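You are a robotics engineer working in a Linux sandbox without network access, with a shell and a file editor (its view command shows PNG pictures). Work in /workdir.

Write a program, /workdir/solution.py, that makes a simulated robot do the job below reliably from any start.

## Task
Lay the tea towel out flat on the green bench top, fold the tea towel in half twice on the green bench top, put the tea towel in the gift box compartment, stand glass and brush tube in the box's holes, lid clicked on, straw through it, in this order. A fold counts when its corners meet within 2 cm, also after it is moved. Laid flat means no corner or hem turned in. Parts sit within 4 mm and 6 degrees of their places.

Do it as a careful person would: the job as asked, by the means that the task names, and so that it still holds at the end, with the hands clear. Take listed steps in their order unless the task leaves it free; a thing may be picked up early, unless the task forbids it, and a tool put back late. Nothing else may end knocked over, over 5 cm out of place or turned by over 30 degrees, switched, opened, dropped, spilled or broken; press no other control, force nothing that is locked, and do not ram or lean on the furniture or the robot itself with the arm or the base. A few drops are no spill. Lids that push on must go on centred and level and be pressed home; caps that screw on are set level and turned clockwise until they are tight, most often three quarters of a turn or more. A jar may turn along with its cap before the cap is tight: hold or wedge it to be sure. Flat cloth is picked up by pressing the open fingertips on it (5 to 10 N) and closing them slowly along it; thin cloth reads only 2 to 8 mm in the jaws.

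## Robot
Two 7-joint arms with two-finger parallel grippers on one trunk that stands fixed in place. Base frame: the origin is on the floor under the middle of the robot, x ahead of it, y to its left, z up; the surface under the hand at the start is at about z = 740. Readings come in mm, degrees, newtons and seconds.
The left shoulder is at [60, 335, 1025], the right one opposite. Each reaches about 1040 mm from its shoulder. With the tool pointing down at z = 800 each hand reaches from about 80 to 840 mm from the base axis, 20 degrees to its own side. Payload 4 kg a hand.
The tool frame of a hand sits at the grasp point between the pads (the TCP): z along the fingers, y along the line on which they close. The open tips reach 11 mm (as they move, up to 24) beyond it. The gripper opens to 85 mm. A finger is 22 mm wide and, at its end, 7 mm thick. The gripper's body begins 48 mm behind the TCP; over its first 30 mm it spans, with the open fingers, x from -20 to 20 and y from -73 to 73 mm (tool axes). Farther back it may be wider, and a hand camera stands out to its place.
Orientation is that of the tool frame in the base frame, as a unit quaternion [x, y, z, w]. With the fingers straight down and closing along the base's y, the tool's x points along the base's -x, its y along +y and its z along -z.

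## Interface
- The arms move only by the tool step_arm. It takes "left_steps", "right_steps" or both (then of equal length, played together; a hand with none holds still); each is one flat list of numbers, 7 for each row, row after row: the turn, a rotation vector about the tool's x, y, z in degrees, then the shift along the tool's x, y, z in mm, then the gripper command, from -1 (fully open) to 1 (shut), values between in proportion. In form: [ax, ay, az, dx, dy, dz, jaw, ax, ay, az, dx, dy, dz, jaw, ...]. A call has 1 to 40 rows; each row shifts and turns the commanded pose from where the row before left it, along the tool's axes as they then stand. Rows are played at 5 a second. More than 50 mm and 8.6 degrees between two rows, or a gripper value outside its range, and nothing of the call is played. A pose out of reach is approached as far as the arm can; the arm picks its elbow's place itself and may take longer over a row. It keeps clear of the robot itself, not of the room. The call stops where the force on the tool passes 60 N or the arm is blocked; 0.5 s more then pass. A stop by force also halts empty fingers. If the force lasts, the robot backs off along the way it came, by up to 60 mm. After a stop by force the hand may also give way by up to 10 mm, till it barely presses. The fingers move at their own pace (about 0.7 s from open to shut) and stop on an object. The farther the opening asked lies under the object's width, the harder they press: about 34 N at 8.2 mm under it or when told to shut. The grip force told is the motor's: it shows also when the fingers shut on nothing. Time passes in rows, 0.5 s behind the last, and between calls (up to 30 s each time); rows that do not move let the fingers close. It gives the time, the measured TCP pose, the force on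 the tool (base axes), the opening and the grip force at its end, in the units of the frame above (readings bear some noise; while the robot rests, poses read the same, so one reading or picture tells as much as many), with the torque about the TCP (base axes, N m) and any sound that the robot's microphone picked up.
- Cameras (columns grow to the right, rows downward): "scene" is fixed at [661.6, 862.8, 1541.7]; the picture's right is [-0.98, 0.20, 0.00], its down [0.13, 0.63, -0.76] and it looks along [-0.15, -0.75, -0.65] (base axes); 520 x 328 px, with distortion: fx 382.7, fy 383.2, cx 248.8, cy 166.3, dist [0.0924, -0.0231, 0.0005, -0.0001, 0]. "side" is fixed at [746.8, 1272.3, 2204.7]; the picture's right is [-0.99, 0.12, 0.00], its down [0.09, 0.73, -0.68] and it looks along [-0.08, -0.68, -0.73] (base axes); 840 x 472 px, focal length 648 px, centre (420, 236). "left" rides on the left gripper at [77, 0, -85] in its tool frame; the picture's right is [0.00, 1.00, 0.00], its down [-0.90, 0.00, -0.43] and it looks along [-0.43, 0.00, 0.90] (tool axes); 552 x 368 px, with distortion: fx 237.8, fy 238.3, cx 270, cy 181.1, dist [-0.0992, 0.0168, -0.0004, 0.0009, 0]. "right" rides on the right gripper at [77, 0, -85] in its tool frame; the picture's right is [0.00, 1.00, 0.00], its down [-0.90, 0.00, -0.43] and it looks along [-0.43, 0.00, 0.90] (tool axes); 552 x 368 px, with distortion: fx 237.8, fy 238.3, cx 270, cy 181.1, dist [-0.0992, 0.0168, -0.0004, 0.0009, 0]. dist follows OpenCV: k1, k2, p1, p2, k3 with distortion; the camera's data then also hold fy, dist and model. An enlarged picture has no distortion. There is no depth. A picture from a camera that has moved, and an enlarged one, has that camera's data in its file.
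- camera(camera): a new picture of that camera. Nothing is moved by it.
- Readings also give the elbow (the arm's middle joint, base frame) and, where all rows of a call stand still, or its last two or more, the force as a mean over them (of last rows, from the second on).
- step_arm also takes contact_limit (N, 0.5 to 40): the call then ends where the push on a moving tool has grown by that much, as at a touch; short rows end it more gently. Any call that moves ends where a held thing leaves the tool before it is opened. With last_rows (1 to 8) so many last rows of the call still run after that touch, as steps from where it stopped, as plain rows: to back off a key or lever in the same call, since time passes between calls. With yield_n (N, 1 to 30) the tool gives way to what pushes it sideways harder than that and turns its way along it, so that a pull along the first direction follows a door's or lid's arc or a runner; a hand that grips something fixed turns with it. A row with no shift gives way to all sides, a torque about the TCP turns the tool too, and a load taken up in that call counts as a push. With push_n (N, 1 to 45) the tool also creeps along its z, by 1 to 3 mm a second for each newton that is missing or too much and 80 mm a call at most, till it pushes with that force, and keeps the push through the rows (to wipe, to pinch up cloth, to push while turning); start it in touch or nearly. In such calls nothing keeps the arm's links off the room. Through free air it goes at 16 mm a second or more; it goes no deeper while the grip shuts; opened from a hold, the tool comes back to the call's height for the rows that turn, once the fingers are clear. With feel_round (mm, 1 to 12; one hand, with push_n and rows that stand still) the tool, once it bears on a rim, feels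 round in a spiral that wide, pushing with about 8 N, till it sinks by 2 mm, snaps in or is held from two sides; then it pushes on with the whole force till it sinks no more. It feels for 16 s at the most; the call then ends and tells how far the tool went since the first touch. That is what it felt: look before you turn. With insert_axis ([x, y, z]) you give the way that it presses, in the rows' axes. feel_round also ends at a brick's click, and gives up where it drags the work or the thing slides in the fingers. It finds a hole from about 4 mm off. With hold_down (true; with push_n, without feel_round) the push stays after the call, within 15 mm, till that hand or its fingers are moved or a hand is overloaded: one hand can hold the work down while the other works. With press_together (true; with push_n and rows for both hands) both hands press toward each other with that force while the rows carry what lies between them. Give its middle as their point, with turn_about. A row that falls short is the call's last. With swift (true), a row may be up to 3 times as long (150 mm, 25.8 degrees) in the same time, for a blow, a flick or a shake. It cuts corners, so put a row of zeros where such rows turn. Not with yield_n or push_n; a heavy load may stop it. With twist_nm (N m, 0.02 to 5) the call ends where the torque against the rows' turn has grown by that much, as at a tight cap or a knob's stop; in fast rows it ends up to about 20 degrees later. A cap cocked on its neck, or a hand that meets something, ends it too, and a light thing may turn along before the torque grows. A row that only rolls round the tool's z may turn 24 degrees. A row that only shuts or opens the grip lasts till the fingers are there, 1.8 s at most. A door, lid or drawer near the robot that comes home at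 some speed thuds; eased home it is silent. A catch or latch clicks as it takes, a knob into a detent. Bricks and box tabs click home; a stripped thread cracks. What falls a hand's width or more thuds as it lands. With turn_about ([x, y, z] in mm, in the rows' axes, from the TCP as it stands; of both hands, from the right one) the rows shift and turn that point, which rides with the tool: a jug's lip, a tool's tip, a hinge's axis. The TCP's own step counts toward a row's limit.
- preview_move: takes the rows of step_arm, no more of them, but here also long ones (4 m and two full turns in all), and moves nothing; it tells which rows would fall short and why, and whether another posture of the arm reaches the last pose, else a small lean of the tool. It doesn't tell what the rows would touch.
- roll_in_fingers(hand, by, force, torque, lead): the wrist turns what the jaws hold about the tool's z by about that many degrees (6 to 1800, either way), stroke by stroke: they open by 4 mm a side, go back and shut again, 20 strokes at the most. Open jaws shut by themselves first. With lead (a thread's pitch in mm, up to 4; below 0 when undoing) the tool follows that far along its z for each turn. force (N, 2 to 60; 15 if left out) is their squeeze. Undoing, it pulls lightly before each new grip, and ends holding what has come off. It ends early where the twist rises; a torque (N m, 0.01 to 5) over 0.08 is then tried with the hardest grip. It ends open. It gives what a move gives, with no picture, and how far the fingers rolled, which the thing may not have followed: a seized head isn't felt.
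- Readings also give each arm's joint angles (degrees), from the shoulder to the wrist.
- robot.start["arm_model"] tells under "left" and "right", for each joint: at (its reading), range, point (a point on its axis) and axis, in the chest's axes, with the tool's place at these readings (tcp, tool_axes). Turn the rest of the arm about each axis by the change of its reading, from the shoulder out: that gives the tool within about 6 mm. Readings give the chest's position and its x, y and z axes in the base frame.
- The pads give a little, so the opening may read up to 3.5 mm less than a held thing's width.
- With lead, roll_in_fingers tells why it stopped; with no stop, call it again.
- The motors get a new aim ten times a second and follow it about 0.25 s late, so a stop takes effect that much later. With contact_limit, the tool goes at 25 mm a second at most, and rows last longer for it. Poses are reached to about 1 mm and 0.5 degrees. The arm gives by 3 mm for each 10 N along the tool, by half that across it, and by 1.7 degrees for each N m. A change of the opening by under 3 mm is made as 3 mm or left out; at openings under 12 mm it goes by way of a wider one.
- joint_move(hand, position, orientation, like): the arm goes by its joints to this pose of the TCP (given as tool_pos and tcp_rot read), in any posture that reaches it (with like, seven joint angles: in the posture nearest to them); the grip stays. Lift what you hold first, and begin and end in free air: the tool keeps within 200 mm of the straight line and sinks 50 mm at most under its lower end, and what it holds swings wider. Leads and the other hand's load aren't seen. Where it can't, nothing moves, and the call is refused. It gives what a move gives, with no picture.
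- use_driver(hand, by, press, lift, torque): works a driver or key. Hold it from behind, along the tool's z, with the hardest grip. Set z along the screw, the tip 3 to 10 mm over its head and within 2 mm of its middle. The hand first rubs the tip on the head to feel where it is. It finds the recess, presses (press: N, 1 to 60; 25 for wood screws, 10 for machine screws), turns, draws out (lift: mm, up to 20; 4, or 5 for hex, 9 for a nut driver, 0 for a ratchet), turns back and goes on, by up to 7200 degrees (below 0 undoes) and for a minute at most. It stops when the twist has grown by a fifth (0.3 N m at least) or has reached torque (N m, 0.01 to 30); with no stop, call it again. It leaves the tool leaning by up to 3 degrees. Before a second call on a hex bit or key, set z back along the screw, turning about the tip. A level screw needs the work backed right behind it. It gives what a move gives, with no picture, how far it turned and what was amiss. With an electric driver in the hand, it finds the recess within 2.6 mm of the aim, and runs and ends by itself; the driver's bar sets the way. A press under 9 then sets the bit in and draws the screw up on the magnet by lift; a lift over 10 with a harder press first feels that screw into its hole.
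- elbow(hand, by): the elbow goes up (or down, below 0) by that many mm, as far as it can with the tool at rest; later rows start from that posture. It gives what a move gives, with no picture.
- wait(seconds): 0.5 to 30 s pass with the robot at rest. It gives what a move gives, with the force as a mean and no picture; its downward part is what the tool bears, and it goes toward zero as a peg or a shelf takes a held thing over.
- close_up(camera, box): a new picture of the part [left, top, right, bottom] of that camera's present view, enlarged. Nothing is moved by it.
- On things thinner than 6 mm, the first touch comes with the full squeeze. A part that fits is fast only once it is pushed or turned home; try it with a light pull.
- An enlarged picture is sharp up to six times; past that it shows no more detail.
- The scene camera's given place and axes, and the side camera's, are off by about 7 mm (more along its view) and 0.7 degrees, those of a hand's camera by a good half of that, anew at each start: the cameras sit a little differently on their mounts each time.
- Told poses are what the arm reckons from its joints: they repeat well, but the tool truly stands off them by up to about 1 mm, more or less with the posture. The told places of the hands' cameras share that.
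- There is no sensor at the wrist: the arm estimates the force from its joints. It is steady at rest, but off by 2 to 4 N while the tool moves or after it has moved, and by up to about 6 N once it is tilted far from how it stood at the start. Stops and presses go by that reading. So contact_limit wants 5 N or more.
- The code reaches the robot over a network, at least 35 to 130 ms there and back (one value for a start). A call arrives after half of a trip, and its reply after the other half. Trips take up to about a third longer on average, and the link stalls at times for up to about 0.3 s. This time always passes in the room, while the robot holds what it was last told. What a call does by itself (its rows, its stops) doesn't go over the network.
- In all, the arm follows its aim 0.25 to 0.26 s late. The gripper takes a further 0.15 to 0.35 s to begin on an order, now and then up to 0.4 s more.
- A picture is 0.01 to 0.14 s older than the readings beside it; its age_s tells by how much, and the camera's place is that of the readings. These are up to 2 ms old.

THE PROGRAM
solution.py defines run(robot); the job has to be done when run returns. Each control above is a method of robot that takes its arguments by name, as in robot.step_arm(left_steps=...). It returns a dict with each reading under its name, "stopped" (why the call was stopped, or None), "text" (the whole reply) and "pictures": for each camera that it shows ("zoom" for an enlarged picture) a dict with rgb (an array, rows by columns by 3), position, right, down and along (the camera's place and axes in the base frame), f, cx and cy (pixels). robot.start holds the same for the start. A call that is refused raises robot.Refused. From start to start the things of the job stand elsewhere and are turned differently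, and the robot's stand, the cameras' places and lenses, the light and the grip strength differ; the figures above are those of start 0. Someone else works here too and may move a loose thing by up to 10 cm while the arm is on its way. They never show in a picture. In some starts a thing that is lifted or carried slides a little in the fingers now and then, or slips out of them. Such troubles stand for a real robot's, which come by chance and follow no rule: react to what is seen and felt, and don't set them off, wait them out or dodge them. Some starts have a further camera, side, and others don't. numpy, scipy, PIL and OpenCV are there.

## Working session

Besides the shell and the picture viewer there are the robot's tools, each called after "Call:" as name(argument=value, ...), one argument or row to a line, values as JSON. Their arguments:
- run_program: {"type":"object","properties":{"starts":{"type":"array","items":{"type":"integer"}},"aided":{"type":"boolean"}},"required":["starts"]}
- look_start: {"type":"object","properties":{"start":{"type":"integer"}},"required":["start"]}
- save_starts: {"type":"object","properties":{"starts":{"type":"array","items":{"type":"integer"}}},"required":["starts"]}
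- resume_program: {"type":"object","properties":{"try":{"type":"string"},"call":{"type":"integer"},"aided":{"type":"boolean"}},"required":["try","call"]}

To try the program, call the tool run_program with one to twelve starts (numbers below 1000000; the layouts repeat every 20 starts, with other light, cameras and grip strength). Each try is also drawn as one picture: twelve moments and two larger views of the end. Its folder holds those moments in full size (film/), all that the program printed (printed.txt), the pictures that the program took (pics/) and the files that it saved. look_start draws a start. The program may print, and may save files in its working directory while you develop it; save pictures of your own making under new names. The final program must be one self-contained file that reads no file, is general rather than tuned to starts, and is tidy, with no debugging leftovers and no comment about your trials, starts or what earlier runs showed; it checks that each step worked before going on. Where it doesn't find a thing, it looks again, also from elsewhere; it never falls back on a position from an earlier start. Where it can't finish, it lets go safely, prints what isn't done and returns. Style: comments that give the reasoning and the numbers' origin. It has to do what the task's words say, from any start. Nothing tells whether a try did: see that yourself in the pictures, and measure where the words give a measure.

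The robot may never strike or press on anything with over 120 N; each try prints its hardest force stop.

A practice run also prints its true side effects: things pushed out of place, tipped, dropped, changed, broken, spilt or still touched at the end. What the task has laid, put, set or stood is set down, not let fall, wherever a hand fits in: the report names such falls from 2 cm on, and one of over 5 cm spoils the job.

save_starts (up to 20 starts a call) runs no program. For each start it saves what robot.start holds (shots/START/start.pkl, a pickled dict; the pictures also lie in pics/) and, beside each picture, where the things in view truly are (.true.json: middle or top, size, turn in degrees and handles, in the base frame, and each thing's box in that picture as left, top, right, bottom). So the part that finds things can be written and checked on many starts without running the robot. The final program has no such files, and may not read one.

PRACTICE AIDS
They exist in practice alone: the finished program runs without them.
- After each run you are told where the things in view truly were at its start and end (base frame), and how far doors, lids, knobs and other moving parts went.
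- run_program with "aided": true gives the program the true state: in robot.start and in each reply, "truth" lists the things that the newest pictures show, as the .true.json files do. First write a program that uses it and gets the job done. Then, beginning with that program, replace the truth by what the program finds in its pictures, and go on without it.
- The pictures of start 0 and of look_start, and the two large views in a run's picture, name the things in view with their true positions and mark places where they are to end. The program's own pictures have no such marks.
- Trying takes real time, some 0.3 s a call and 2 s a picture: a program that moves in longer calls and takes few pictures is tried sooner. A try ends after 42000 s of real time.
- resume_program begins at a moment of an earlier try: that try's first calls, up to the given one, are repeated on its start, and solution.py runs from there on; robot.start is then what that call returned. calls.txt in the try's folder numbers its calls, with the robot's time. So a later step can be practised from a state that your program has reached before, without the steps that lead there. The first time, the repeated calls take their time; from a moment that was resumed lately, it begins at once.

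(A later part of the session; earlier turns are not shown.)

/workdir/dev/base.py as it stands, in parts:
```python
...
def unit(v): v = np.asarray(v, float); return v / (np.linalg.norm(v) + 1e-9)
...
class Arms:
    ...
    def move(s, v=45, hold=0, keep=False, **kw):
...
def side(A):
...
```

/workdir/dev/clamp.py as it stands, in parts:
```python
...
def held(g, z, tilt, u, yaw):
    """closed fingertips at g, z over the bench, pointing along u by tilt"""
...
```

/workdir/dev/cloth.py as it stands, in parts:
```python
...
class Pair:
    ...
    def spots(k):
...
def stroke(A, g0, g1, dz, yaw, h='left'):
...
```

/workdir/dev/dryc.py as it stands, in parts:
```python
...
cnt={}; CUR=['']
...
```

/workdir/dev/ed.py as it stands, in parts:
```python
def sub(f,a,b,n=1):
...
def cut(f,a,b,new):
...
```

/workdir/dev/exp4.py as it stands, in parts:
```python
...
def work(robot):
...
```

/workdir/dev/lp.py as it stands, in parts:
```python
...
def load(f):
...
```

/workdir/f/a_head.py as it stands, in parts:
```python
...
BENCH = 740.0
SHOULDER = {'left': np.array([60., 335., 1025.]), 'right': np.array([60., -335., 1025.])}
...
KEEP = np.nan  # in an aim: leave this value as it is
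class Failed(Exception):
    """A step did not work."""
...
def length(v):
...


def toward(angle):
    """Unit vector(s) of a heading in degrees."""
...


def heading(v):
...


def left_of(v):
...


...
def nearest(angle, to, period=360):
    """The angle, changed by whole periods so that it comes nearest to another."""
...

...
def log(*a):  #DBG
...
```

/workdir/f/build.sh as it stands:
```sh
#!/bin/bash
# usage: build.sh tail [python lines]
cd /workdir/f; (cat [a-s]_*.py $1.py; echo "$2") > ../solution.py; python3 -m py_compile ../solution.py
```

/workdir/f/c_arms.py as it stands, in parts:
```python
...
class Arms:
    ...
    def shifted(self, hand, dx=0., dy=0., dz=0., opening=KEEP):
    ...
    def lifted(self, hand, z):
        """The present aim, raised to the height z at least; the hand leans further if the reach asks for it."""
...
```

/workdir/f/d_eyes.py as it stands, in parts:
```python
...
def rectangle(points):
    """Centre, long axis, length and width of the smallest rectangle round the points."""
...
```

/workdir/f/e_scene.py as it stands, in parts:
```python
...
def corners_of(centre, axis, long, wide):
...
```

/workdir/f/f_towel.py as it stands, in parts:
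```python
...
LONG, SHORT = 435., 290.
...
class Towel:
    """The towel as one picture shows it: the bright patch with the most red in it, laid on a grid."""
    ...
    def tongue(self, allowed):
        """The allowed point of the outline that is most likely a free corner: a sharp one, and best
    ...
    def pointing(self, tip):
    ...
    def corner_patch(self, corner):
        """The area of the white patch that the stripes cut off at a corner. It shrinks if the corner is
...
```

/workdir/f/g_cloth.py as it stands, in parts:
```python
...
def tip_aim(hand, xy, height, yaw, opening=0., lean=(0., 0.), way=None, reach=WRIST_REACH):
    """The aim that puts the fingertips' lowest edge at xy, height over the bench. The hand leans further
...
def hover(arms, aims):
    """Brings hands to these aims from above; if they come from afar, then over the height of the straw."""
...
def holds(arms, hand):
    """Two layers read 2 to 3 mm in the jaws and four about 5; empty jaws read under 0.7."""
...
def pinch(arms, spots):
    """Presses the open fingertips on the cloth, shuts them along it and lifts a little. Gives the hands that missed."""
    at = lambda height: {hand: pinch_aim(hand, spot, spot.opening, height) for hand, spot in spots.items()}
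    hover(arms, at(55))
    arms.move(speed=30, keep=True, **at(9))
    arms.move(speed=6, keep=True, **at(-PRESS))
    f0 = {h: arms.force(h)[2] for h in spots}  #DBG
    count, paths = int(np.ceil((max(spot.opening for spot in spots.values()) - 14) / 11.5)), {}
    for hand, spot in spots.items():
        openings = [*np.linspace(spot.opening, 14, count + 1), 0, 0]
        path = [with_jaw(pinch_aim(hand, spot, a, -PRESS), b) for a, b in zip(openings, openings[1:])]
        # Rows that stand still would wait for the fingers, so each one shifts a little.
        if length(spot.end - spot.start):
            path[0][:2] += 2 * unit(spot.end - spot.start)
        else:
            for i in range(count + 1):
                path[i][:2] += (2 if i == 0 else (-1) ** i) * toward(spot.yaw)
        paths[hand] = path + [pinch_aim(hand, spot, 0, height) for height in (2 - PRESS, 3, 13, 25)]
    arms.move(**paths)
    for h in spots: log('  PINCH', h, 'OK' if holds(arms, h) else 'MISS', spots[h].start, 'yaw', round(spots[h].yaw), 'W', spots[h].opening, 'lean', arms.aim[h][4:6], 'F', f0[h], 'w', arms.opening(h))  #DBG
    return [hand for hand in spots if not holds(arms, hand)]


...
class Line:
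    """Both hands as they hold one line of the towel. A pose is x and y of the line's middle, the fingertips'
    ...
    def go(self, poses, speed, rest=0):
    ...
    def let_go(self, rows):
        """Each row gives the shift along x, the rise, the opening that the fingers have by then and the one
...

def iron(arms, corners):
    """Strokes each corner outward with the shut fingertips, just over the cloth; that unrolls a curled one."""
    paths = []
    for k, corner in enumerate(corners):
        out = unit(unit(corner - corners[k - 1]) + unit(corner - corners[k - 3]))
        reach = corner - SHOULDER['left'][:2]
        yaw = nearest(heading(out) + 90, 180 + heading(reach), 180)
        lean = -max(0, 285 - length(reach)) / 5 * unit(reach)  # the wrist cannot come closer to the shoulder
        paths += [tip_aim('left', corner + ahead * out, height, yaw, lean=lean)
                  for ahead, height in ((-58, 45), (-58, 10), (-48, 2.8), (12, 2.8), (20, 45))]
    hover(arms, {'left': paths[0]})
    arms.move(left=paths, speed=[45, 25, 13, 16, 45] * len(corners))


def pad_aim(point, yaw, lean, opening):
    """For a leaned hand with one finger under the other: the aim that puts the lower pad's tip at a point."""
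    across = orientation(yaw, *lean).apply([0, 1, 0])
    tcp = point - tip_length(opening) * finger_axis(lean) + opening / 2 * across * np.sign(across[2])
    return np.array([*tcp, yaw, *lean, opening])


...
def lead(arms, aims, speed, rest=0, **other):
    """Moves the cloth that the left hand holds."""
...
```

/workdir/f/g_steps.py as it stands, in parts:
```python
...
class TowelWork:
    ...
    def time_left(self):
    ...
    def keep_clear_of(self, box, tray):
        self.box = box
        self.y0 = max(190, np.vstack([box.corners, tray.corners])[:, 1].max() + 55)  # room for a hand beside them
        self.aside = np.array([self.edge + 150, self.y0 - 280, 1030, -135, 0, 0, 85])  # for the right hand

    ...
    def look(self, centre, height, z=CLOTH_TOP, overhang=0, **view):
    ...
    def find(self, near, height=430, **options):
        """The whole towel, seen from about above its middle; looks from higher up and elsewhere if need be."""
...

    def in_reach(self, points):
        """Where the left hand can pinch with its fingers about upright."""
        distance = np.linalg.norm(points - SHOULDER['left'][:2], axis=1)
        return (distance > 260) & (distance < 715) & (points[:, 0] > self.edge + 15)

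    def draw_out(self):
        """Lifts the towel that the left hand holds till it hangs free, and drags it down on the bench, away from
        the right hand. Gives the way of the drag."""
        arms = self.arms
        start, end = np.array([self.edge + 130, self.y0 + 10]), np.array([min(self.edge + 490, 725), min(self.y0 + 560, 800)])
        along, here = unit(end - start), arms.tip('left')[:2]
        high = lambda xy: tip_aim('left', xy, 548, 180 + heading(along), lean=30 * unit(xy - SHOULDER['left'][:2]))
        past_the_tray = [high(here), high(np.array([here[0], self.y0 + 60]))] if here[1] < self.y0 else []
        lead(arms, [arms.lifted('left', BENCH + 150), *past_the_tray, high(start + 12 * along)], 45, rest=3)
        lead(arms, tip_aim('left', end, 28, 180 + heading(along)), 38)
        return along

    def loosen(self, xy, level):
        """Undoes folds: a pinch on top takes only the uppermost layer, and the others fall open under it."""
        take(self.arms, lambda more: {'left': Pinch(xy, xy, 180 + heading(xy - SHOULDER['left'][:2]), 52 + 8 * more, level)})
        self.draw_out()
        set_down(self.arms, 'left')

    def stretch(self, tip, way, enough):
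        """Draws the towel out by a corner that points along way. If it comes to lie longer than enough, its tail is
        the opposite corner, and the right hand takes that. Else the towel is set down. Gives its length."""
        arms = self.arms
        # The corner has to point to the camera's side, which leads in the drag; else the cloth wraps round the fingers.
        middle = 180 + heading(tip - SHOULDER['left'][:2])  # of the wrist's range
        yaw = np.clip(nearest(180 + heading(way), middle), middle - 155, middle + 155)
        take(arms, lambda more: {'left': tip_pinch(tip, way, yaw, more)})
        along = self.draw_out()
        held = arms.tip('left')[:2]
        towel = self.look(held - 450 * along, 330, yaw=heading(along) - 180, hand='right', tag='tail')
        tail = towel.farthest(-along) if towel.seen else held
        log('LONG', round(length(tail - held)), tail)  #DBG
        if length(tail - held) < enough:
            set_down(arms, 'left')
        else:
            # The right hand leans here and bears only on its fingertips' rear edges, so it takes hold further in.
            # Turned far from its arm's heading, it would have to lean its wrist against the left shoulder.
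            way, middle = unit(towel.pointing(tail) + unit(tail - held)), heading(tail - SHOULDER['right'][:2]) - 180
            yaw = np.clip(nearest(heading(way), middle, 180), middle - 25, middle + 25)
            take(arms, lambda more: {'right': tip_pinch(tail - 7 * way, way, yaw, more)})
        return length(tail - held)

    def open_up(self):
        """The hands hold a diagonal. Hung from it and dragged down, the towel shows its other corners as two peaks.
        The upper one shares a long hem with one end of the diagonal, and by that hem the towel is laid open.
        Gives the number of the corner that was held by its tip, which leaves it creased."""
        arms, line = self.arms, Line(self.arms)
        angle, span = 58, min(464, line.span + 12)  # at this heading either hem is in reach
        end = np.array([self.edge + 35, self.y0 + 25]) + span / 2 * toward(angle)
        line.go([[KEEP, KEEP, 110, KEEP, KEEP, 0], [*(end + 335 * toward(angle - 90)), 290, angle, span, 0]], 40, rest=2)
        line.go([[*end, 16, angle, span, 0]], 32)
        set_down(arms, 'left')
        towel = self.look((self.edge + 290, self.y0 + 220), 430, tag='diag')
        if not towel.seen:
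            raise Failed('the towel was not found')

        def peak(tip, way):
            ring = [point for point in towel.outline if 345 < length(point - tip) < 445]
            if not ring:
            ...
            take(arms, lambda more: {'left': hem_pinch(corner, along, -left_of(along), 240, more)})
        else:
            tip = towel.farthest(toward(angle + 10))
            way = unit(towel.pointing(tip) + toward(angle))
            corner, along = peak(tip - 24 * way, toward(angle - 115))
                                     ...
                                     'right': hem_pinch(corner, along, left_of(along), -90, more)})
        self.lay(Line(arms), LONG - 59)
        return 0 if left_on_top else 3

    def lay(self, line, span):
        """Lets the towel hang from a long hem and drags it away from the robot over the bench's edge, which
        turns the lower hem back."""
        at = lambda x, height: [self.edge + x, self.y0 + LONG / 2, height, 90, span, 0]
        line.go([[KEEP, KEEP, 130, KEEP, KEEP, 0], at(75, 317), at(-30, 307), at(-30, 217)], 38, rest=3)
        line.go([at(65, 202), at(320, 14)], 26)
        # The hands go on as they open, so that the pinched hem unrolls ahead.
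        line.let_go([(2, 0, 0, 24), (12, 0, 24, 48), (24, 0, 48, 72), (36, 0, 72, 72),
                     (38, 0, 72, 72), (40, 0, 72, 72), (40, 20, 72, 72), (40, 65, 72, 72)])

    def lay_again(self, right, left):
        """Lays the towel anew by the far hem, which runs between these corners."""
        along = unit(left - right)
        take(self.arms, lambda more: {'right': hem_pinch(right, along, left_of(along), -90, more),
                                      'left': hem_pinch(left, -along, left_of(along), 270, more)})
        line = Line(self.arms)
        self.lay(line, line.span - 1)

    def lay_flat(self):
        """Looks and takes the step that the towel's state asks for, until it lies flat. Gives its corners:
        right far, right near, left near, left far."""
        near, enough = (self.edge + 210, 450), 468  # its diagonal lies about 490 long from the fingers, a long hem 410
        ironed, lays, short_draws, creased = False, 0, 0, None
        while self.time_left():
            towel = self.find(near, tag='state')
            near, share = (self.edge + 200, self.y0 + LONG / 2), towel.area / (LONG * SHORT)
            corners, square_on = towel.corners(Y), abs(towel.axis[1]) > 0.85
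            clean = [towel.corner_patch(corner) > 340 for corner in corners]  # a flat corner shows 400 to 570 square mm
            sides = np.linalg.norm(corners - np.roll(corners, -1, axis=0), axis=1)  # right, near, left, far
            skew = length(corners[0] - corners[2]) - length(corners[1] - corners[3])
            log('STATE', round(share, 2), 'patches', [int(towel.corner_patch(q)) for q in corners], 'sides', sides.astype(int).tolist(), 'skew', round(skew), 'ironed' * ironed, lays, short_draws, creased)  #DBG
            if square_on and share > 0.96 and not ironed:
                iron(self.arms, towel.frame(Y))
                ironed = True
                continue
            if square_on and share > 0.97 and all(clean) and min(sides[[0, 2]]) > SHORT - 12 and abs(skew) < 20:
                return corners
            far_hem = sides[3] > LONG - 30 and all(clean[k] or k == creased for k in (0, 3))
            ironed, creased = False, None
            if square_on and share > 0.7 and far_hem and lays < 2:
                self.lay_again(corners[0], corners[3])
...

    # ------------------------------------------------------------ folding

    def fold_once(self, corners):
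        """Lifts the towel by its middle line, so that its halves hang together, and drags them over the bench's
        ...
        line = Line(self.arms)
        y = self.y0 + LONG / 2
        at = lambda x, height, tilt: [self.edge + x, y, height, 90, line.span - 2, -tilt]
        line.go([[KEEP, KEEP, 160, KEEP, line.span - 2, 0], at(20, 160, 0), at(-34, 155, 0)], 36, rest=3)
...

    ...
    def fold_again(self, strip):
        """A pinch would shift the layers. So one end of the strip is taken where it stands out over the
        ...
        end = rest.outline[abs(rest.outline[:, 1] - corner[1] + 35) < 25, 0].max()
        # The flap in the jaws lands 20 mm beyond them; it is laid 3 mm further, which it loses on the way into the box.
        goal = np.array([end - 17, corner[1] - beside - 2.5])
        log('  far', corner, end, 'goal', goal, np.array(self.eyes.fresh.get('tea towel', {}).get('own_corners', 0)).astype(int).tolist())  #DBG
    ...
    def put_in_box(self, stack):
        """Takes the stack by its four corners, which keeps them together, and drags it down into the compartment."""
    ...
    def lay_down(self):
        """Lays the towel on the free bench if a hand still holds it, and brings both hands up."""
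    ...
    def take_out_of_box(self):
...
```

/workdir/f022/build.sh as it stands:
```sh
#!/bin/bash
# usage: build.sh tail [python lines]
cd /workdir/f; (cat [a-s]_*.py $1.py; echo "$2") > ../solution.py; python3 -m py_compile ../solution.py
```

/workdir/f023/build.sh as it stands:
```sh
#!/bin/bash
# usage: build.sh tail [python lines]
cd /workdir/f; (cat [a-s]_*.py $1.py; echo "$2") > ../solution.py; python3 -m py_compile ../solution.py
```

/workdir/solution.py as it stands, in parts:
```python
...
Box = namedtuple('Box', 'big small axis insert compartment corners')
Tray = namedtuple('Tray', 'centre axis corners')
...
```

```bash
cd /workdir; cat f/e_scene.py; cat dev/dryc.py; cat dev/ed.py
```

```text
# ---------------------------------------------------------------- box and tray

# big and small are the holes; axis points from the insert into the compartment.
Box = namedtuple('Box', 'big small axis insert compartment corners')
Tray = namedtuple('Tray', 'centre axis corners')
BOX_RIM = BENCH + 40
PARKED = [400, -430, 1080, -150, 0, 0, 85]  # the right hand, out of the left one's way and view
LOOKOUTS = ((520, 80), (480, -100), (600, 200))


def corners_of(centre, axis, long, wide):
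    return np.array([centre + a * long / 2 * axis + b * wide / 2 * left_of(axis) for a in (-1, 1) for b in (-1, 1)])


def box_in(eyes, picture, hand):
    """The box, told by its brown insert (280 x 70) and the two holes in it, 80 mm apart; or None."""
    grid = square(np.array([560., 50.]), 480, 2)
    for points in blobs(is_brown(picture.colour(grid, BIG_HOLE.z)), grid):
        middle, along, long, wide = rectangle(points)
        if not (200 < long < 320 and 45 < wide < 110):
            continue
        CFG['tag'] = 'insert'  #DBG
        closer = eyes.close(middle, BIG_HOLE.z, 165, hand)
        big = find_round(closer, BIG_HOLE, middle, 130)
        small = big and find_round(closer, SMALL_HOLE, big.xy + 80 * np.sign((middle - big.xy) @ along) * along, 20)
        if small:
            along = unit(small.xy - big.xy)
            insert = small.xy + 15.5 * along
            sides = [picture.colour(square(insert + 100 * sign * left_of(along), 30, 3), BENCH + 10) for sign in (1, -1)]
            axis = left_of(along) * (1 if is_white(sides[0]).mean() > is_white(sides[1]).mean() else -1)
            # The box is 300 x 290; its middle lies 109 mm and the compartment's 145 mm from the holes' line.
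            return Box(big.xy, small.xy, axis, insert, insert + 145 * axis, corners_of(insert + 109 * axis, axis, 300, 290))
    return None


def tray_in(picture):
    """The blue tray (280 x 95), its axis pointing away from the lid's end, else to the right; or None."""
    grid = square(np.array([500., 0.]), 400, 2)
    blue = cv2.morphologyEx(is_blue(picture.colour(grid, BENCH + 10)).astype(np.uint8), cv2.MORPH_CLOSE, np.ones((9, 9)))
    for points in blobs(blue, grid):
        centre, axis, long, wide = rectangle(points)
        if 240 < long < 330 and 75 < wide < 130:
            lid = [is_orange(picture.colour(square(centre + s * 100 * axis, 20, 2), LID.z)).mean() for s in (1, -1)]
            axis = axis * (np.sign(lid[1] - lid[0]) if max(lid) > 0.3 else -np.sign(axis[1]))
            return Tray(centre, axis, corners_of(centre, axis, 280, 95))
    return None


def survey(arms, eyes, hand='left'):
    """Finds box and tray from high above, from further places if need be."""
    box = tray = None
    for place in LOOKOUTS:
        arms.unwind(hand)
        arms.move(**{'right': PARKED, hand: view_aim(place, 1280, 165 if hand == 'left' else -195)})
        CFG['tag'] = 'survey'  #DBG
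        picture = eyes.wide(hand)
        box, tray = box or box_in(eyes, picture, hand), tray or tray_in(picture)
        if box and tray:
            log('survey box', box.compartment, heading(box.axis), 'tray', tray.centre, heading(tray.axis), 'true', [(eyes.truth[n].get('top') or eyes.truth[n]['centre'])[:2] + [eyes.truth[n]['yaw']] for n in ('gift box compartment', 'narrow parts tray') if n in eyes.truth])  #DBG
            return box, tray
    raise Failed('the %s was not found' % ('tray' if box else 'gift box'))


"""dry run of the cloth steps: scripted towel shapes, IK reach check"""
import os,sys; os.makedirs('/tmp/dry',exist_ok=True); os.chdir('/tmp/dry')
exec(open('/workdir/dev/lp.py').read())
sys.path.insert(0,'/workdir/dev'); import fake
L=int(sys.argv[1]); R=fake.Fake(L); T=R.T; XE=T['green bench top']['top'][0]-405
if len(sys.argv)>2: log=lambda *a:None
K=np.array(T['gift box compartment']['top'][:2]); ax=unit(K-T['gift box']['centre'][:2]); ins=K-145*ax
box=Box(ins,ins,ax,ins,K,corners_of(ins+109*ax,ax,300,290)); tc=np.array(T['narrow parts tray']['centre'][:2]); tray=Tray(tc,-Y,corners_of(tc,-Y,280,95))
survey=lambda a,e,h='left':(a.move(**{'right':PARKED,h:view_aim(LOOKOUTS[0],1280,165 if h=='left' else -195)}),(box,tray))[1]
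cnt={}; CUR=['']
def shape(tag):
    n=cnt[tag]=cnt.get(tag,0)+1; y=work.y0+217 if tag!='edge' else 0
    if tag=='edge': return (900,900),0,10,10
    if tag=='state': return ((XE+180,450),30,250,120) if n==1 else ((XE+200,y),92,435,290)
    if tag=='tail':
        t=arms.tip('left')[:2]; return t-240*toward(55),55,480,70
    if tag=='diag': return (XE+240,work.y0+220),58+CFG.get('sl',0),420,220
    if tag=='fold1': return (XE+150,y),91,435,141
    if tag=='end': return ([XE+290,XE+237,XE+194,XE+155,XE+96][n-1],640),2 if n<4 else -33,435 if n<4 else 217,141
    if tag in('far','f2over','hang'): return (XE+80,640),1,300,141
    if tag=='fold2': return (XE+122,640),1,217,141
    return K,heading(left_of(ax)),217,141
def close_up(camera,box):
    p,Rr=R.p[camera]; c,s=toward(25.5); A=Rr.apply([[0,1,0],[-c,0,-s],[-s,0,c]]); k=552/(box[2]-box[0])
    d=dict(position=p+Rr.apply(CAMERA),right=A[0],down=A[1],along=A[2],f=238*k,cx=(270-box[0])*k,cy=(181-box[1])*k)
    H=int((box[3]-box[1])*k); P=Picture(d).place(np.stack(np.meshgrid(np.arange(552)+.5,np.arange(H)+.5),-1),742)
    CUR[0]=CFG.get('tag'); m,a,l,w=shape(CFG.get('tag')); u,v=np.abs((P-m)@toward(a)),np.abs((P-m)@toward(a+90))
    im=np.where((P[...,0]>XE)[...,None],BENCH_COLOUR,[50,52,55]); on=(u<l/2)&(v<w/2); im[on]=200
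    im[on&((abs(l/2-u-30)<3)|(abs(w/2-v-23)<4))]=[150,55,55]; d['rgb']=im.astype(np.uint8)
    return dict(pictures={'zoom':d})
R.close_up=close_up; R.camera=lambda camera:close_up(camera,[0,0,552,368]); R.st['stopped']=None; R.st['text']=''
CFG.update(budget=1000)
Towel.corner_patch=lambda s,c:500
Towel.stripes_slant=lambda s,a:float(os.environ.get('SL',-1))
_f=Towel.farthest
def _far(s,w):
    if abs(heading(w)-68)<1: return np.array([XE+295.,work.y0+440])
    return _f(s,w)
Towel.farthest=_far
_i=Towel.__init__
def _init(s,*a,**k):
    tag=CUR[0]; _i(s,*a,**k)
    if tag=='diag': s.outline=np.array([[XE+415.,work.y0+190],[XE+310.,work.y0+35]])
Towel.__init__=_init
arms=Arms(R); eyes=Eyes(arms); survey(arms,eyes); work=TowelWork(arms,eyes,box,tray)
c=work.lay_flat(); print(work.stretch(c[0],unit(X-Y),400)); print('open',work.open_up()); work.lay_again(c[0],c[3])
work.put_in_box(work.fold_again(work.fold_once(c))); print('-- out'); work.lay_down(); work.take_out_of_box()
for h in HANDS:
    print('-- slip',h); take(arms,lambda m:{'right':hem_pinch(c[0],Y,-X,-90,0),'left':hem_pinch(c[3],-Y,-X,270,0)}); Line(arms).go([[XE-30,work.y0+217,217,90,380,0]],38); R.st[('left' if h=='right' else 'right')+'_gripper_width']=0; arms.state=dict(R.st); work.lay_down()
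print('done',R.st['time_s'])
def sub(f,a,b,n=1):
    s=open(f).read(); assert s.count(a)>=1,(f,a[:60]); assert n!=1 or s.count(a)==1,(f,a[:60],s.count(a)); open(f,'w').write(s.replace(a,b))
def cut(f,a,b,new):
    s=open(f).read(); i=s.index(a); j=s.index(b,i) if b else len(s); open(f,'w').write(s[:i]+new+s[j:])
```

```bash
cd /workdir; sed -n 78,97p runs/029_start406/log.txt | cut -c1-230; head -12 runs/029_start406/log.txt | cut -c1-200; for d in runs/029*; do grep -h '^edge' $d/log.txt; done | tr '\n' ';'
```

```text
STATE 1.0 patches [263, 551, 551, 434] sides [296, 438, 291, 419] skew 2 ironed 0 0 0
  PINCH right OK [606.7, 304.1] yaw -84 W 52 lean [-5.1, 33.8] F 0.4 w 2.4
  PINCH left OK [568.0, 675.4] yaw 276 W 52 lean [-1.7, -0.0] F 4.4 w 2.4
LOOK 28 state t 449.3 real 3061 ['whole', 1.02, [432.0, 497.0], 91, 446, 299]
     true [[292, 284, 745], [568, 289, 741], [578, 714, 741], [289, 715, 753]] open 0.98 top 757.0 sides [276, 425, 289, 431] diag 516 509
STATE 1.0 patches [258, 537, 571, 405] sides [279, 441, 292, 435] skew 4  1 0 None
LOOK 29 state t 472.6 real 3151 ['whole', 1.03, [451.0, 477.0], 93, 447, 302]
     true [[315, 258, 746], [590, 283, 741], [589, 699, 741], [298, 689, 753]] open 1.0 top 753.0 sides [276, 416, 291, 431] diag 519 500
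STATE 1.0 patches [254, 546, 562, 443] sides [277, 440, 294, 438] skew 2 ironed 1 0 None
  PINCH left OK [581.4, 282.5] yaw 123 W 58 lean [0.1, -0.1] F 7.6 w 1.5
  STOP stopped in row 11 (left hand): the held thing left the tool; the commanded pose is now the measured one
FAILED the towel slipped out of the fingers ['lay_flat', 'stretch', 'draw_out', 'lead']
  HOME left [-2.5, 14.7, -2.2, 79.3, 0.6, 86.0, 0.6]
  HOME right [-1.1, 14.7, -0.3, 79.4, 0.0, 86.0, 0.9]
survey box [581.1, 6.6] -63.4 tray [298.6, -47.4] -88.7 true [[581.0, 8.0, -64.0], [302.0, -43.0, -89.0]]
LOOK 34 state t 519.2 real 3307 ['whole', 0.69, [523.0, 374.0], 90, 350, 298]
     true [[559, 216, 741], [646, 228, 749], [672, 543, 741], [380, 545, 753]] open 0.67 top 795.0 sides [88, 316, 292, 374] diag 345 413
STATE 0.7 patches [132, 0, 537, 445] sides [293, 240, 294, 345] skew 86  0 0 None
  SHORT [('left', array([661.5, 221.5, 787.7]), array([661., 223., 768., 103.,   0.,   0.,  58.]), [-1.5, 58.8, -25.4, 64.9, 23.9, 62.0, 52.8])]
  SHORT [('left', array([662.9, 221.5, 774.2]), array([661., 223., 789., 103.,   0.,   0.,   0.]), [-1.4, 58.5, -25.2, 68.5, 26.3, 57.1, 49.9])]
survey box [576.9, 6.1] -63.4 tray [297.2, -47.8] -89.2 true [[581.0, 8.0, -64.0]]
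calib left [-0.6, -5.66, -2.85, 0.2, 0.07] 9 worst 0.4 [[-1.1, -1.1], [1.8, -2.1], [-0.3, -1.0]]
calib right [-2.57, -1.11, -8.9, 0.17, 0.55] 9 worst 0.3 [[-0.4, -0.4], [-0.3, -1.4], [-0.7, -0.2]]
edge 225.0 y0 292.3
LOOK 11 state t 43.0 real 135 ['whole', 0.23, [411.0, 438.0], 83, 266, 175]
     true [[502, 554, 743], [498, 468, 741], [312, 367, 741], [459, 485, 771]] open 0.22 top 799.0 sides [86, 211, 190, 85] diag 266 52
STATE 0.2 patches [0, 468, 0, 13] sides [76, 177, 166, 283] skew -40  0 0 None
  PINCH left OK [343.3, 360.4] yaw 30 W 58 lean [0.1, -0.1] F 12.2 w 2.9
LOOK 12 tail t 69.0 real 412 ['', 0.17, [515.0, 534.0], 54, 218, 136]
     true [[433, 459, 741], [492, 483, 752], [731, 817, 782], [571, 642, 741]] open 0.32 top 790.0 sides [64, 411, 240, 229] diag 467 177
LONG 442 [433.9, 458.5]
LOOK 13 state t 75.1 real 451 ['whole', 0.33, [579.0, 641.0], 58, 466, 135]
edge 226.0 y0 341.3;edge 225.5 y0 303.4;edge 276.0 y0 272.2;edge 226.5 y0 218.7;edge 225.0 y0 292.3;edge 226.5 y0 242.7;edge 225.5 y0 190;edge 226.0 y0 290.8;edge 225.0 y0 296.7;edge 225.5 y0 227.6;edge 225.0 y0 243.3;edge 226.0 y0 291.3;
```

```bash
cd /workdir; python3 - <<'EOF'
import glob,ast,numpy as np
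for d in sorted(glob.glob('/workdir/runs/02[79]_start*')):
    L=open(d+'/log.txt').read().split('\n'); out=[]
    for i,l in enumerate(L):
        if l.startswith('     true'): true=np.array(ast.literal_eval(l[10:l.index(' open')]))
        if l.startswith('STATE'):
            c=true-true.mean(0); idx=[int(np.argmax(c[:,:2]@w)) for w in ((1,-1),(-1,-1),(-1,1),(1,1))]; flat=true[idx,2]-740
        if l.startswith(('FOLD2','BOX ','STACK')) and 'max' in l:
            r=ast.literal_eval(l[l.index("['max'"):]); c=np.array(r[4])[idx]
            out.append(f"{l[:3]} {r[1]}/{r[3]} z{c[:,2].tolist()}")
    if out: print(d[-12:],'RF idx',idx[0],'flat',flat.tolist(),' | '.join(out))
EOF
grep -h PINCH runs/029*/log.txt | awk '{print int($(NF-2)/4)*4, $3}' | sort -n | uniq -c | tr '\n' ';'
```

```text
s/027_start0 RF idx 0 flat [6, 3, 9, 1] FOL 8/8 z[6, 4, 3, 1] | STA 9/9 z[6, 4, 3, 1] | STA 13/7 z[4, 3, -6, -9] | BOX 15/14 z[5, 7, 9, 11]
s/027_start1 RF idx 1 flat [15, 7, 1, 1] FOL 15/9 z[15, 7, 2, 1] | STA 16/9 z[15, 7, 3, 1] | STA 21/10 z[12, 5, -5, -7] | BOX 21/13 z[21, 11, 7, 5] | FOL 31/21 z[23, 6, 3, 1] | STA 30/22 z[22, 6, 3, 1] | STA 33/21 z[21, 4, 1, -4] | BOX 35/27 z[27, 12, 9, 5]
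/027_start11 RF idx 3 flat [9, 15, 27, 27] FOL 10/10 z[8, 3, 2, 1] | STA 12/12 z[8, 3, 2, 1] | STA 15/11 z[5, -3, -7, -8] | BOX 16/15 z[7, 11, 11, 12]
/027_start12 RF idx 0 flat [8, 5, 5, 1] FOL 17/16 z[14, 6, 3, 1] | STA 17/16 z[14, 6, 3, 1] | STA 27/16 z[13, 5, -2, -14] | BOX 15/15 z[5, 7, 8, 16] | FOL 13/13 z[12, 6, 9, 6] | STA 14/13 z[12, 6, 9, 7] | STA 15/14 z[13, 4, 7, 4] | BOX 16/15 z[5, 7, 7, 9]
/027_start14 RF idx 0 flat [7, 1, 7, 7] FOL 9/9 z[8, 5, 3, 1] | STA 11/9 z[8, 5, 2, 1] | STA 16/11 z[7, 3, 0, -7] | BOX 15/14 z[5, 7, 8, 11] | FOL 12/11 z[11, 8, 9, 1] | STA 12/12 z[10, 7, 8, 1] | STA 20/11 z[8, 5, 4, -9] | BOX 26/21 z[5, 8, 11, 19]
/027_start16 RF idx 1 flat [1, 9, 1, 5] FOL 9/7 z[6, 5, 3, 1] | STA 10/9 z[6, 5, 3, 1] | STA 14/8 z[5, 1, -2, -7] | BOX 13/10 z[8, 9, 11, 17]
s/027_start2 RF idx 1 flat [1, 1, 6, 4] FOL 17/16 z[17, 4, 2, 1] | STA 17/15 z[17, 4, 2, 1] | STA 19/14 z[12, 1, -5, -6] | BOX 10/9 z[13, 11, 11, 8]
s/027_start4 RF idx 0 flat [6, 1, 1, 1] FOL 16/12 z[18, 14, 9, 3] | STA 15/12 z[17, 13, 9, 3] | STA 19/12 z[16, 12, 5, -2] | BOX 12/12 z[5, 7, 7, 9]
s/027_start7 RF idx 1 flat [17, 16, 16, 4] FOL 9/9 z[5, 4, 2, 1] | STA 9/9 z[5, 3, 2, 1] | STA 10/9 z[1, 0, -3, -4] | BOX 14/12 z[6, 10, 11, 12]
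s/027_start9 RF idx 3 flat [4, 1, 1, 9] FOL 14/13 z[5, 5, 2, 1] | STA 15/15 z[6, 5, 2, 1] | STA 16/14 z[3, 2, -4, -10] | BOX 23/20 z[5, 7, 16, 17] | FOL 24/21 z[13, 7, 3, 1] | STA 25/22 z[12, 6, 3, 1] | STA 27/23 z[12, 5, -1, -4] | BOX 41/34 z[5, 6, 33, 25]
029_start402 RF idx 0 flat [6, 2, 8, 1] FOL 19/16 z[12, 2, 3, 1] | STA 16/13 z[10, 2, 2, 1] | STA 17/14 z[9, 0, 1, -1] | BOX 15/10 z[16, 10, 9, 5]
029_start404 RF idx 1 flat [14, 1, 1, 1] FOL 23/10 z[22, 5, 3, 1] | STA 22/9 z[21, 5, 3, 1] | STA 23/9 z[20, 2, 0, -2] | BOX 17/16 z[5, 7, 11, 12]
029_start405 RF idx 3 flat [7, 1, 1, 1] FOL 15/6 z[16, 5, 3, 1] | STA 14/6 z[15, 5, 3, 1] | STA 19/7 z[15, 4, -2, -4] | BOX 14/11 z[5, 7, 13, 13]
029_start408 RF idx 2 flat [3, 1, 6, 7] FOL 11/10 z[10, 6, 8, 2] | STA 9/8 z[9, 6, 7, 1] | STA 17/9 z[7, 1, 1, -9] | BOX 16/9 z[20, 15, 16, 5]
029_start410 RF idx 3 flat [21, 7, 1, 4] FOL 29/16 z[26, 2, 2, 1] | STA 29/16 z[26, 2, 2, 1] | STA 29/15 z[26, 1, 1, 0] | BOX 17/14 z[5, 12, 14, 15]
029_start413 RF idx 1 flat [17, 8, 1, 1] FOL 27/14 z[28, 9, 7, 5] | STA 28/14 z[29, 9, 7, 5] | STA 31/14 z[28, 8, 3, 1] | BOX 13/8 z[5, 12, 14, 15]
029_start415 RF idx 0 flat [1, 6, 1, 4] FOL 18/16 z[9, 3, 2, 1] | STA 16/15 z[8, 3, 2, 1] | STA 19/14 z[8, -2, -5, -5] | BOX 16/15 z[7, 9, 10, 13]
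029_start417 RF idx 2 flat [1, 1, 1, 1] FOL 6/5 z[6, 5, 4, 3] | STA 5/4 z[6, 5, 4, 3] | STA 8/4 z[3, 2, -4, -4] | BOX 12/11 z[7, 8, 9, 10]
029_start418 RF idx 2 flat [2, 3, 1, 7] FOL 13/10 z[9, 5, 2, 1] | STA 12/9 z[9, 5, 2, 1] | STA 15/9 z[4, 0, -4, -8] | BOX 18/16 z[5, 7, 11, 14]
029_start419 RF idx 0 flat [7, 1, 1, 1] FOL 25/16 z[20, 18, 4, 1] | STA 24/16 z[19, 16, 4, 1] | STA 24/16 z[17, 15, 3, -1] | BOX 23/22 z[5, 8, 13, 14]
      3 0 MISS;     32 0 OK;      7 4 MISS;    131 4 OK;      3 8 MISS;     31 8 OK;      2 12 MISS;      7 12 OK;      1 16 MISS;      1 40 MISS;
```

```bash
cd /workdir; python3 - <<'EOF'
exec(open('dev/ed.py').read())
G,S='f/g_cloth.py','f/g_steps.py'
cut(G,'def iron(arms, corners):','def pad_aim','''def stroke(arms, corners, pulls):
    """Strokes each corner outward with the shut fingertips, just over the cloth, which unrolls a curled one.
    First they may press on the cloth and pull it so far, which draws out a ridge that runs across."""
    paths, speeds = [], []
    for (corner, out), pull in zip(corners, pulls):
        yaw = nearest(heading(out) + 90, 180 + heading(corner - SHOULDER['left'][:2]), 180)
        keys = [(-58, 45, 45), (-58, 10, 25)] + [(-58, -1.5, 6), (pull - 58, -1.5, 11)] * (pull > 0)
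        keys += [(pull - 48, 2.8, 13), (pull + 12, 2.8, 16), (pull + 20, 45, 45)]
        paths += [tip_aim('left', corner + ahead * out, height, yaw) for ahead, height, _ in keys]
        speeds += [speed for *_, speed in keys]
    hover(arms, {'left': paths[0]})
    arms.move(left=paths, speed=speeds)


''')
sub(G,'''    return [hand for hand in spots if not holds(arms, hand)]
''','''    missed = [hand for hand in spots if not holds(arms, hand)]
    if missed:
        arms.move(**{hand: arms.shifted(hand, opening=spots[hand].opening) for hand in missed})
    return missed
''')
sub(S,'''        self.box = box
''','''        self.box, self.tray = box, tray
''')
sub(S,'''        self.aside =''','''        self.middle = np.array([self.edge + 225, self.y0 + LONG / 2])  # of the towel when it is laid flat
        self.aside =''')
cut(S,'    def in_reach(self, points):','    def loosen','''    def in_reach(self, points):
        """Where the left hand can pinch with its fingers about upright, clear of the box and of the tray's tall parts."""
        def gap(corners):
            centre, axis, long, wide = rectangle(corners)
            return np.linalg.norm(np.maximum(abs((points - centre) @ np.c_[axis, left_of(axis)]) - [long / 2, wide / 2], 0), axis=1)

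        distance = np.linalg.norm(points - SHOULDER['left'][:2], axis=1)
        return (distance > 245) & (distance < 715) & (points[:, 0] > self.edge + 15) & (gap(self.box.corners) > 40) & (gap(self.tray.corners) > 85)

    def draw_out(self):
        """Lifts the towel that the left hand holds till it hangs free, and drags it down on the bench, away from
        the right hand. Gives the way of the drag."""
        arms = self.arms
        start, end = np.array([self.edge + 130, self.y0 + 10]), np.array([min(self.edge + 490, 725), min(self.y0 + 560, 800)])
        along, here = unit(end - start), arms.tip('left')[:2]
        high = lambda xy: tip_aim('left', xy, 548, 180 + heading(along), lean=30 * unit(xy - SHOULDER['left'][:2]))
        # It is hoisted over the free bench, where it does no harm should it slip; from the box, it goes past the tray.
        hoist = [high(here), high(np.array([here[0], self.y0 + 60]))] if here[1] < self.y0 - 70 else [high(start + 140 * along)]
        lead(arms, [arms.lifted('left', BENCH + 150), *hoist], 45)
        lead(arms, high(start + 12 * along), 40, rest=3)
        lead(arms, tip_aim('left', end, 28, 180 + heading(along)), 38)
        return along

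''')
sub(S,'''        towel = self.look(held - 450 * along, 330, yaw=heading(along) - 180, hand='right', tag='tail')''',
'''        near = held - 450 * along
        towel = self.look(near, 330, yaw=heading(near - SHOULDER['right'][:2]) - 180, hand='right', tag='tail')''')
sub(S,'''        Gives the number of the corner that was held by its tip, which leaves it creased."""''','''        Tells whether the left end of the diagonal became the left end of that hem."""''')
sub(S,'''        line.go([[KEEP, KEEP, 110, KEEP, KEEP, 0], [*(end + 335 * toward(angle - 90)), 290, angle, span, 0]], 40, rest=2)
        line.go([[*end, 16, angle, span, 0]], 32)''','''        # Under a taut diagonal the peaks curl and land turned in, so it is slack till they trail on the bench.
        at = lambda back, height, slack: [*(end + back * toward(angle - 90)), height, angle, span - slack, 0]
        line.go([[KEEP, KEEP, 110, KEEP, KEEP, 0], at(335, 280, CFG['slack'])], 40, rest=2)
        line.go([at(160, 142, CFG['slack']), at(0, 16, 0)], 32)''')
sub(S,'''        self.lay(Line(arms), LONG - 59)
        return 0 if left_on_top else 3
''','''        self.lay(Line(arms), LONG - 59)
        return not left_on_top
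''')
cut(S,'    def lay(self, line, span):','    # ------------------------------------------------------------ folding','''    def lay(self, line, span):
        """Lets the towel hang from a long hem and drags it away from the robot over the bench's edge, which
        turns the lower hem back."""
        at = lambda x, height, tilt=0: [self.edge + x, self.middle[1], height, 90, span, tilt]
        line.go([[KEEP, KEEP, 130, KEEP, KEEP, 0], at(75, 317), at(-30, 307), at(-30, 217)], 38, rest=3)
        # The last of the hem is let go a little over the bench, so that its pinched edge unrolls before it touches.
        line.go([at(65, 202), at(332, *CFG['release'])], 26)
        line.let_go([(0, 0, 0, 36), (2, 0, 24, 72), (4, 0, 48, 72), (6, 0, 72, 72), (10, 40, 72, 72)])

    def smooth(self, towel, tip_was_left, pull):
        """The far corners were held. The one that was held by its tip has left a ridge along the diagonal."""
        frame = towel.frame(Y)
        corners = [(frame[0], unit(unit(frame[0] - frame[1]) + unit(frame[0] - frame[3]))),
                   (frame[3], unit(unit(frame[3] - frame[2]) + unit(frame[3] - frame[0])))]
        stroke(self.arms, corners if tip_was_left else corners[::-1], [pull, 0])

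    def is_flat(self, towel):
        """A flat corner shows a patch of 400 to 570 square mm; a hem that is turned in takes 20 mm off a side."""
        corners = towel.corners(Y)
        sides = np.linalg.norm(corners - np.roll(corners, -1, axis=0), axis=1)
        skew = length(corners[0] - corners[2]) - length(corners[1] - corners[3])
        true = [int(towel.true[np.argmin(np.linalg.norm(towel.true[:, :2] - q, axis=1)), 2] - 740) for q in corners] if towel.true is not None else ''  #DBG
        log('STATE', round(float(towel.area) / LONG / SHORT, 2), 'patches', [int(towel.corner_patch(q)) for q in corners], 'sides', sides.astype(int).tolist(), 'skew', round(skew), 'z', true, 'at', (towel.centre - self.middle).round().tolist())  #DBG
        return (towel.area > 0.97 * LONG * SHORT and min(map(towel.corner_patch, corners)) > 340
                and min(sides[[0, 2]]) > SHORT - 12 and abs(skew) < 20)

    def lay_flat(self):
        """Looks and takes the step that the towel's state asks for, until it lies flat. Gives its corners:
        right far, right near, left near, left far."""
        near, enough = (self.edge + 210, 450), 468  # its diagonal lies about 490 long from the fingers, a long hem 410
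        strokes, lays, short_draws, tip_was_left = 0, 0, 0, False
        while self.time_left():
            towel = self.find(near, tag='state')
            near, share, corners, flat = self.middle, towel.area / (LONG * SHORT), towel.corners(Y), self.is_flat(towel)
            lies_open = share > 0.85 and abs(towel.axis[1]) > 0.85 and length(towel.centre - self.middle) < 70
            if lies_open and share > 0.92 and strokes < 2:
                pull = 22 * (strokes > 0 or lays % 2 == CFG['odd']); log('STROKE', pull)  #DBG
                self.smooth(towel, tip_was_left, pull)
                strokes += 1
                continue
            strokes = 0
            if short_draws > 1 or 0.88 * towel.long * towel.wide < towel.area < 0.6 * LONG * SHORT:
                self.loosen(towel.centre, 2)
                near, short_draws = (self.edge + 350, 620), 0
                continue
            # Begun at one of its right corners, an open towel comes to lie the other way round, so that the corners
            # which were held hang free. The diagonal stays the same for a while, then the other one is tried.
            tip = corners[int(tip_was_left) ^ (lays % 4 == 3)]
            known = lies_open and self.in_reach(tip[None])[0]
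            log('START', 'RF RN'.split()[int(tip_was_left) ^ (lays % 4 == 3)] if known else 'tongue', lies_open)  #DBG
            if not known:
                tip = towel.tongue(self.in_reach)
            needed = 425 if known else enough
            drawn = self.stretch(tip, towel.pointing(tip), needed)
            short_draws = (short_draws + 1) * (drawn < min(435, needed))
            if drawn < needed:
                near, enough = (self.edge + 350, 600), max(enough - 10, 440)
            else:
                CFG['n'] += 1; CFG['slack'] = (32, 55)[CFG['n'] // 2 % 2]; CFG['release'] = ((38, 20), (30, 30), (45, 0))[CFG['n'] % 3]; log('VAR', CFG['slack'], CFG['release'])  #DBG
                tip_was_left, lays = self.open_up(), lays + 1
        raise Failed('the towel does not lie flat')

''')
sub(S,'''        y = self.y0 + LONG / 2
        at = lambda x, height, tilt: [self.edge + x, y,''','''        y = self.middle[1]
        at = lambda x, height, tilt: [self.edge + x, y,''')
sub(S,'''        # The flap in the jaws lands 20 mm beyond them; it is laid 3 mm further, which it loses on the way into the box.
        goal = np.array([end - 17,''','''        # The flap in the jaws lands about 22 mm beyond them.
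        goal = np.array([end - 22,''')
EOF
cat > f/t_lay.py <<'EOF'
CFG.update(budget=800)
_run = run
def run(robot):
    k = int(abs(robot.start['left_tool_pos'][0]) * 10); CFG.update(n=k % 12, odd=k // 12 % 2)
    try: _run(robot)
    except Exception: log('CRASH', traceback.format_exc())
EOF
f/build.sh t_lay; sed -n 1,200p dev/fake.py; cat dev/lp.py
```

```text
"""dry run: checks rows and reach with the kinematic model; truth is static"""
import sys, pickle, json, numpy as np
sys.path.insert(0,'/workdir/dev'); sys.path.insert(0,'/workdir')
from kin import *
class Fake:
    class Refused(Exception): pass
    def __init__(s,i,things=None):
        s.start=pickle.load(open(f'/workdir/shots/{i}/start.pkl','rb')); T={}
        for c in s.start['pictures']:
            for t in json.load(open(f'/workdir/shots/{i}/pics/000_{c}.true.json'))['things']: T[t['name']]=t
        s.start['truth']=list(T.values()); s.T=T; s.st=dict(s.start)
        s.p={h:(np.array(s.st[h+'_tool_pos']),Rot.from_quat(s.st[h+'_tcp_rot'])) for h in('left','right')}
    def step_arm(s,**k):
        for h in s.p:
            if h+'_steps' in k:
                R_=np.reshape(k[h+'_steps'],(-1,7)); assert len(R_)<=40; p,R=s.p[h]; q=np.array(s.st[h+'_joint angles'])
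                for i,r in enumerate(R_):
                    assert np.linalg.norm(r[:3])<=8.6 and np.linalg.norm(r[3:6])<=50,r
                    p=p+R.apply(r[3:6]); R=R*Rot.from_rotvec(r[:3],degrees=True)
                    if i%4==3 or i==len(R_)-1:
                        q,e=ik(h,p,R,q)
                        if e>2: print('unreachable',h,p.round(),e.round(),q.round())
                s.st[h+'_gripper_width']=max(3,(1-R_[-1][6])*42.5)
                s.p[h]=p,R; s.st[h+'_tool_pos']=p.round(1).tolist(); s.st[h+'_tcp_rot']=R.as_quat().tolist(); s.st[h+'_joint angles']=q.tolist()
        s.st['time_s']+=len(R_)*.2+.6
        return dict(s.st)
    def joint_move(s,hand,position,orientation,like):
        R=Rot.from_quat(orientation); q,e=ik(hand,np.array(position,float),R,np.array(S['arm_model'][hand]['at']))
        s.p[hand]=np.array(position,float),R; s.st[hand+'_tool_pos']=list(position); s.st[hand+'_tcp_rot']=list(orientation); s.st[hand+'_joint angles']=q.tolist(); print('JOINT MOVE',hand,q.round())
        return dict(s.st)
    def camera(s,**k):
        s.T['tea towel']['own_corners']=s.seq.pop(0) if s.seq else s.T['tea towel']['own_corners']
        return dict(s.st)
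    def close_up(s,**k): return dict(s.st)
import pickle,sys,glob
exec(''.join(open(f).read() for f in sorted(glob.glob('/workdir/f/[a-s]_*.py'))))
np.set_printoptions(suppress=True,precision=1,linewidth=200)
log=print
def load(f):
    d=pickle.load(open(f[:-4]+'.pkl','rb')); d['data']['rgb']=cv2.imread(f[:-4]+'.png')[...,::-1]
    return Picture(d['data'],d['mount'],d['gain']),d
```

```bash
cd /workdir; sed -i 's/(distance > 245) & (distance < 715)/(distance > 250) \& (distance < 715)/' f/g_steps.py; python3 - <<'EOF'
exec(open('/workdir/dev/ed.py').read())
cut('dev/dryc.py','c=work.lay_flat();',"print('done'","""CFG.update(slack=55,release=(38,20)); c=corners_of(work.middle,Y,435,290)[[0,1,3,2]]; cnt['state']=1
for k,w in ((0,X-Y),(1,-X-Y)):
    tw=work.find(work.middle,tag='state'); print('start',k,work.in_reach(c[k:k+1]),round(work.stretch(c[k],unit(w),400))); Towel.stripes_slant=lambda s,a:2*k-1
    print('open',work.open_up()); work.smooth(work.find(work.middle,tag='state'),bool(k),22)
if os.environ.get('ALL'):
    work.put_in_box(work.fold_again(work.fold_once(c))); print('-- out'); work.lay_down(); work.take_out_of_box()
""")
EOF
f/build.sh t_lay; for L in 2 4 10 6; do echo "L$L"; timeout 250 python3 dev/dryc.py $L q 2>&1 | tail -12; done
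```

```text
L2
start 0 [ True] 481
open False
start 1 [False] 481
open True
done 161.79999999999998
L4
start 0 [ True] 481
open False
start 1 [ True] 481
open True
done 163.79999999999995
L10
start 0 [ True] 481
open False
start 1 [ True] 481
open True
done 166.39999999999995
L6
start 0 [ True] 481
open False
start 1 [False] 481
open True
done 162.19999999999996
```

```bash
cd /workdir; sed -i 's/known = lies_open and self.in_reach(tip\[None\])\[0\]/known = lies_open and self.in_reach(tip[None] - 24 * towel.pointing(tip))[0]/' f/g_steps.py; f/build.sh t_lay; grep -n 'known =' solution.py; mkdir -p f038; cp f/* f038/; python3 - <<'EOF'
exec(open('/workdir/dev/lp.py').read())
# offline check of the new look logic on an old picture
p,d=load('/workdir/runs/029_start417/s14_state.png')
t=Towel(p,(430,460),226); t.true=np.array(d['truth']['tea towel']['own_corners'])
w=TowelWork.__new__(TowelWork); w.edge=226; w.keep_clear_of(Box(0,0,X,0,0,corners_of(np.array([600,30.]),X,300,290)),Tray(0,Y,corners_of(np.array([300,-50.]),Y,280,95)))
print(w.is_flat(t), w.in_reach(t.corners(Y)), t.tongue(w.in_reach))
EOF
```

```text
1091:            known = lies_open and self.in_reach(tip[None] - 24 * towel.pointing(tip))[0]
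STATE 0.99 patches [299, 533, 528, 339] sides [274, 436, 288, 427] skew 20 z [3, 1, 1, 1] at [-23.0, 9.0]
False [ True False  True  True] [290.5 680.5]
```

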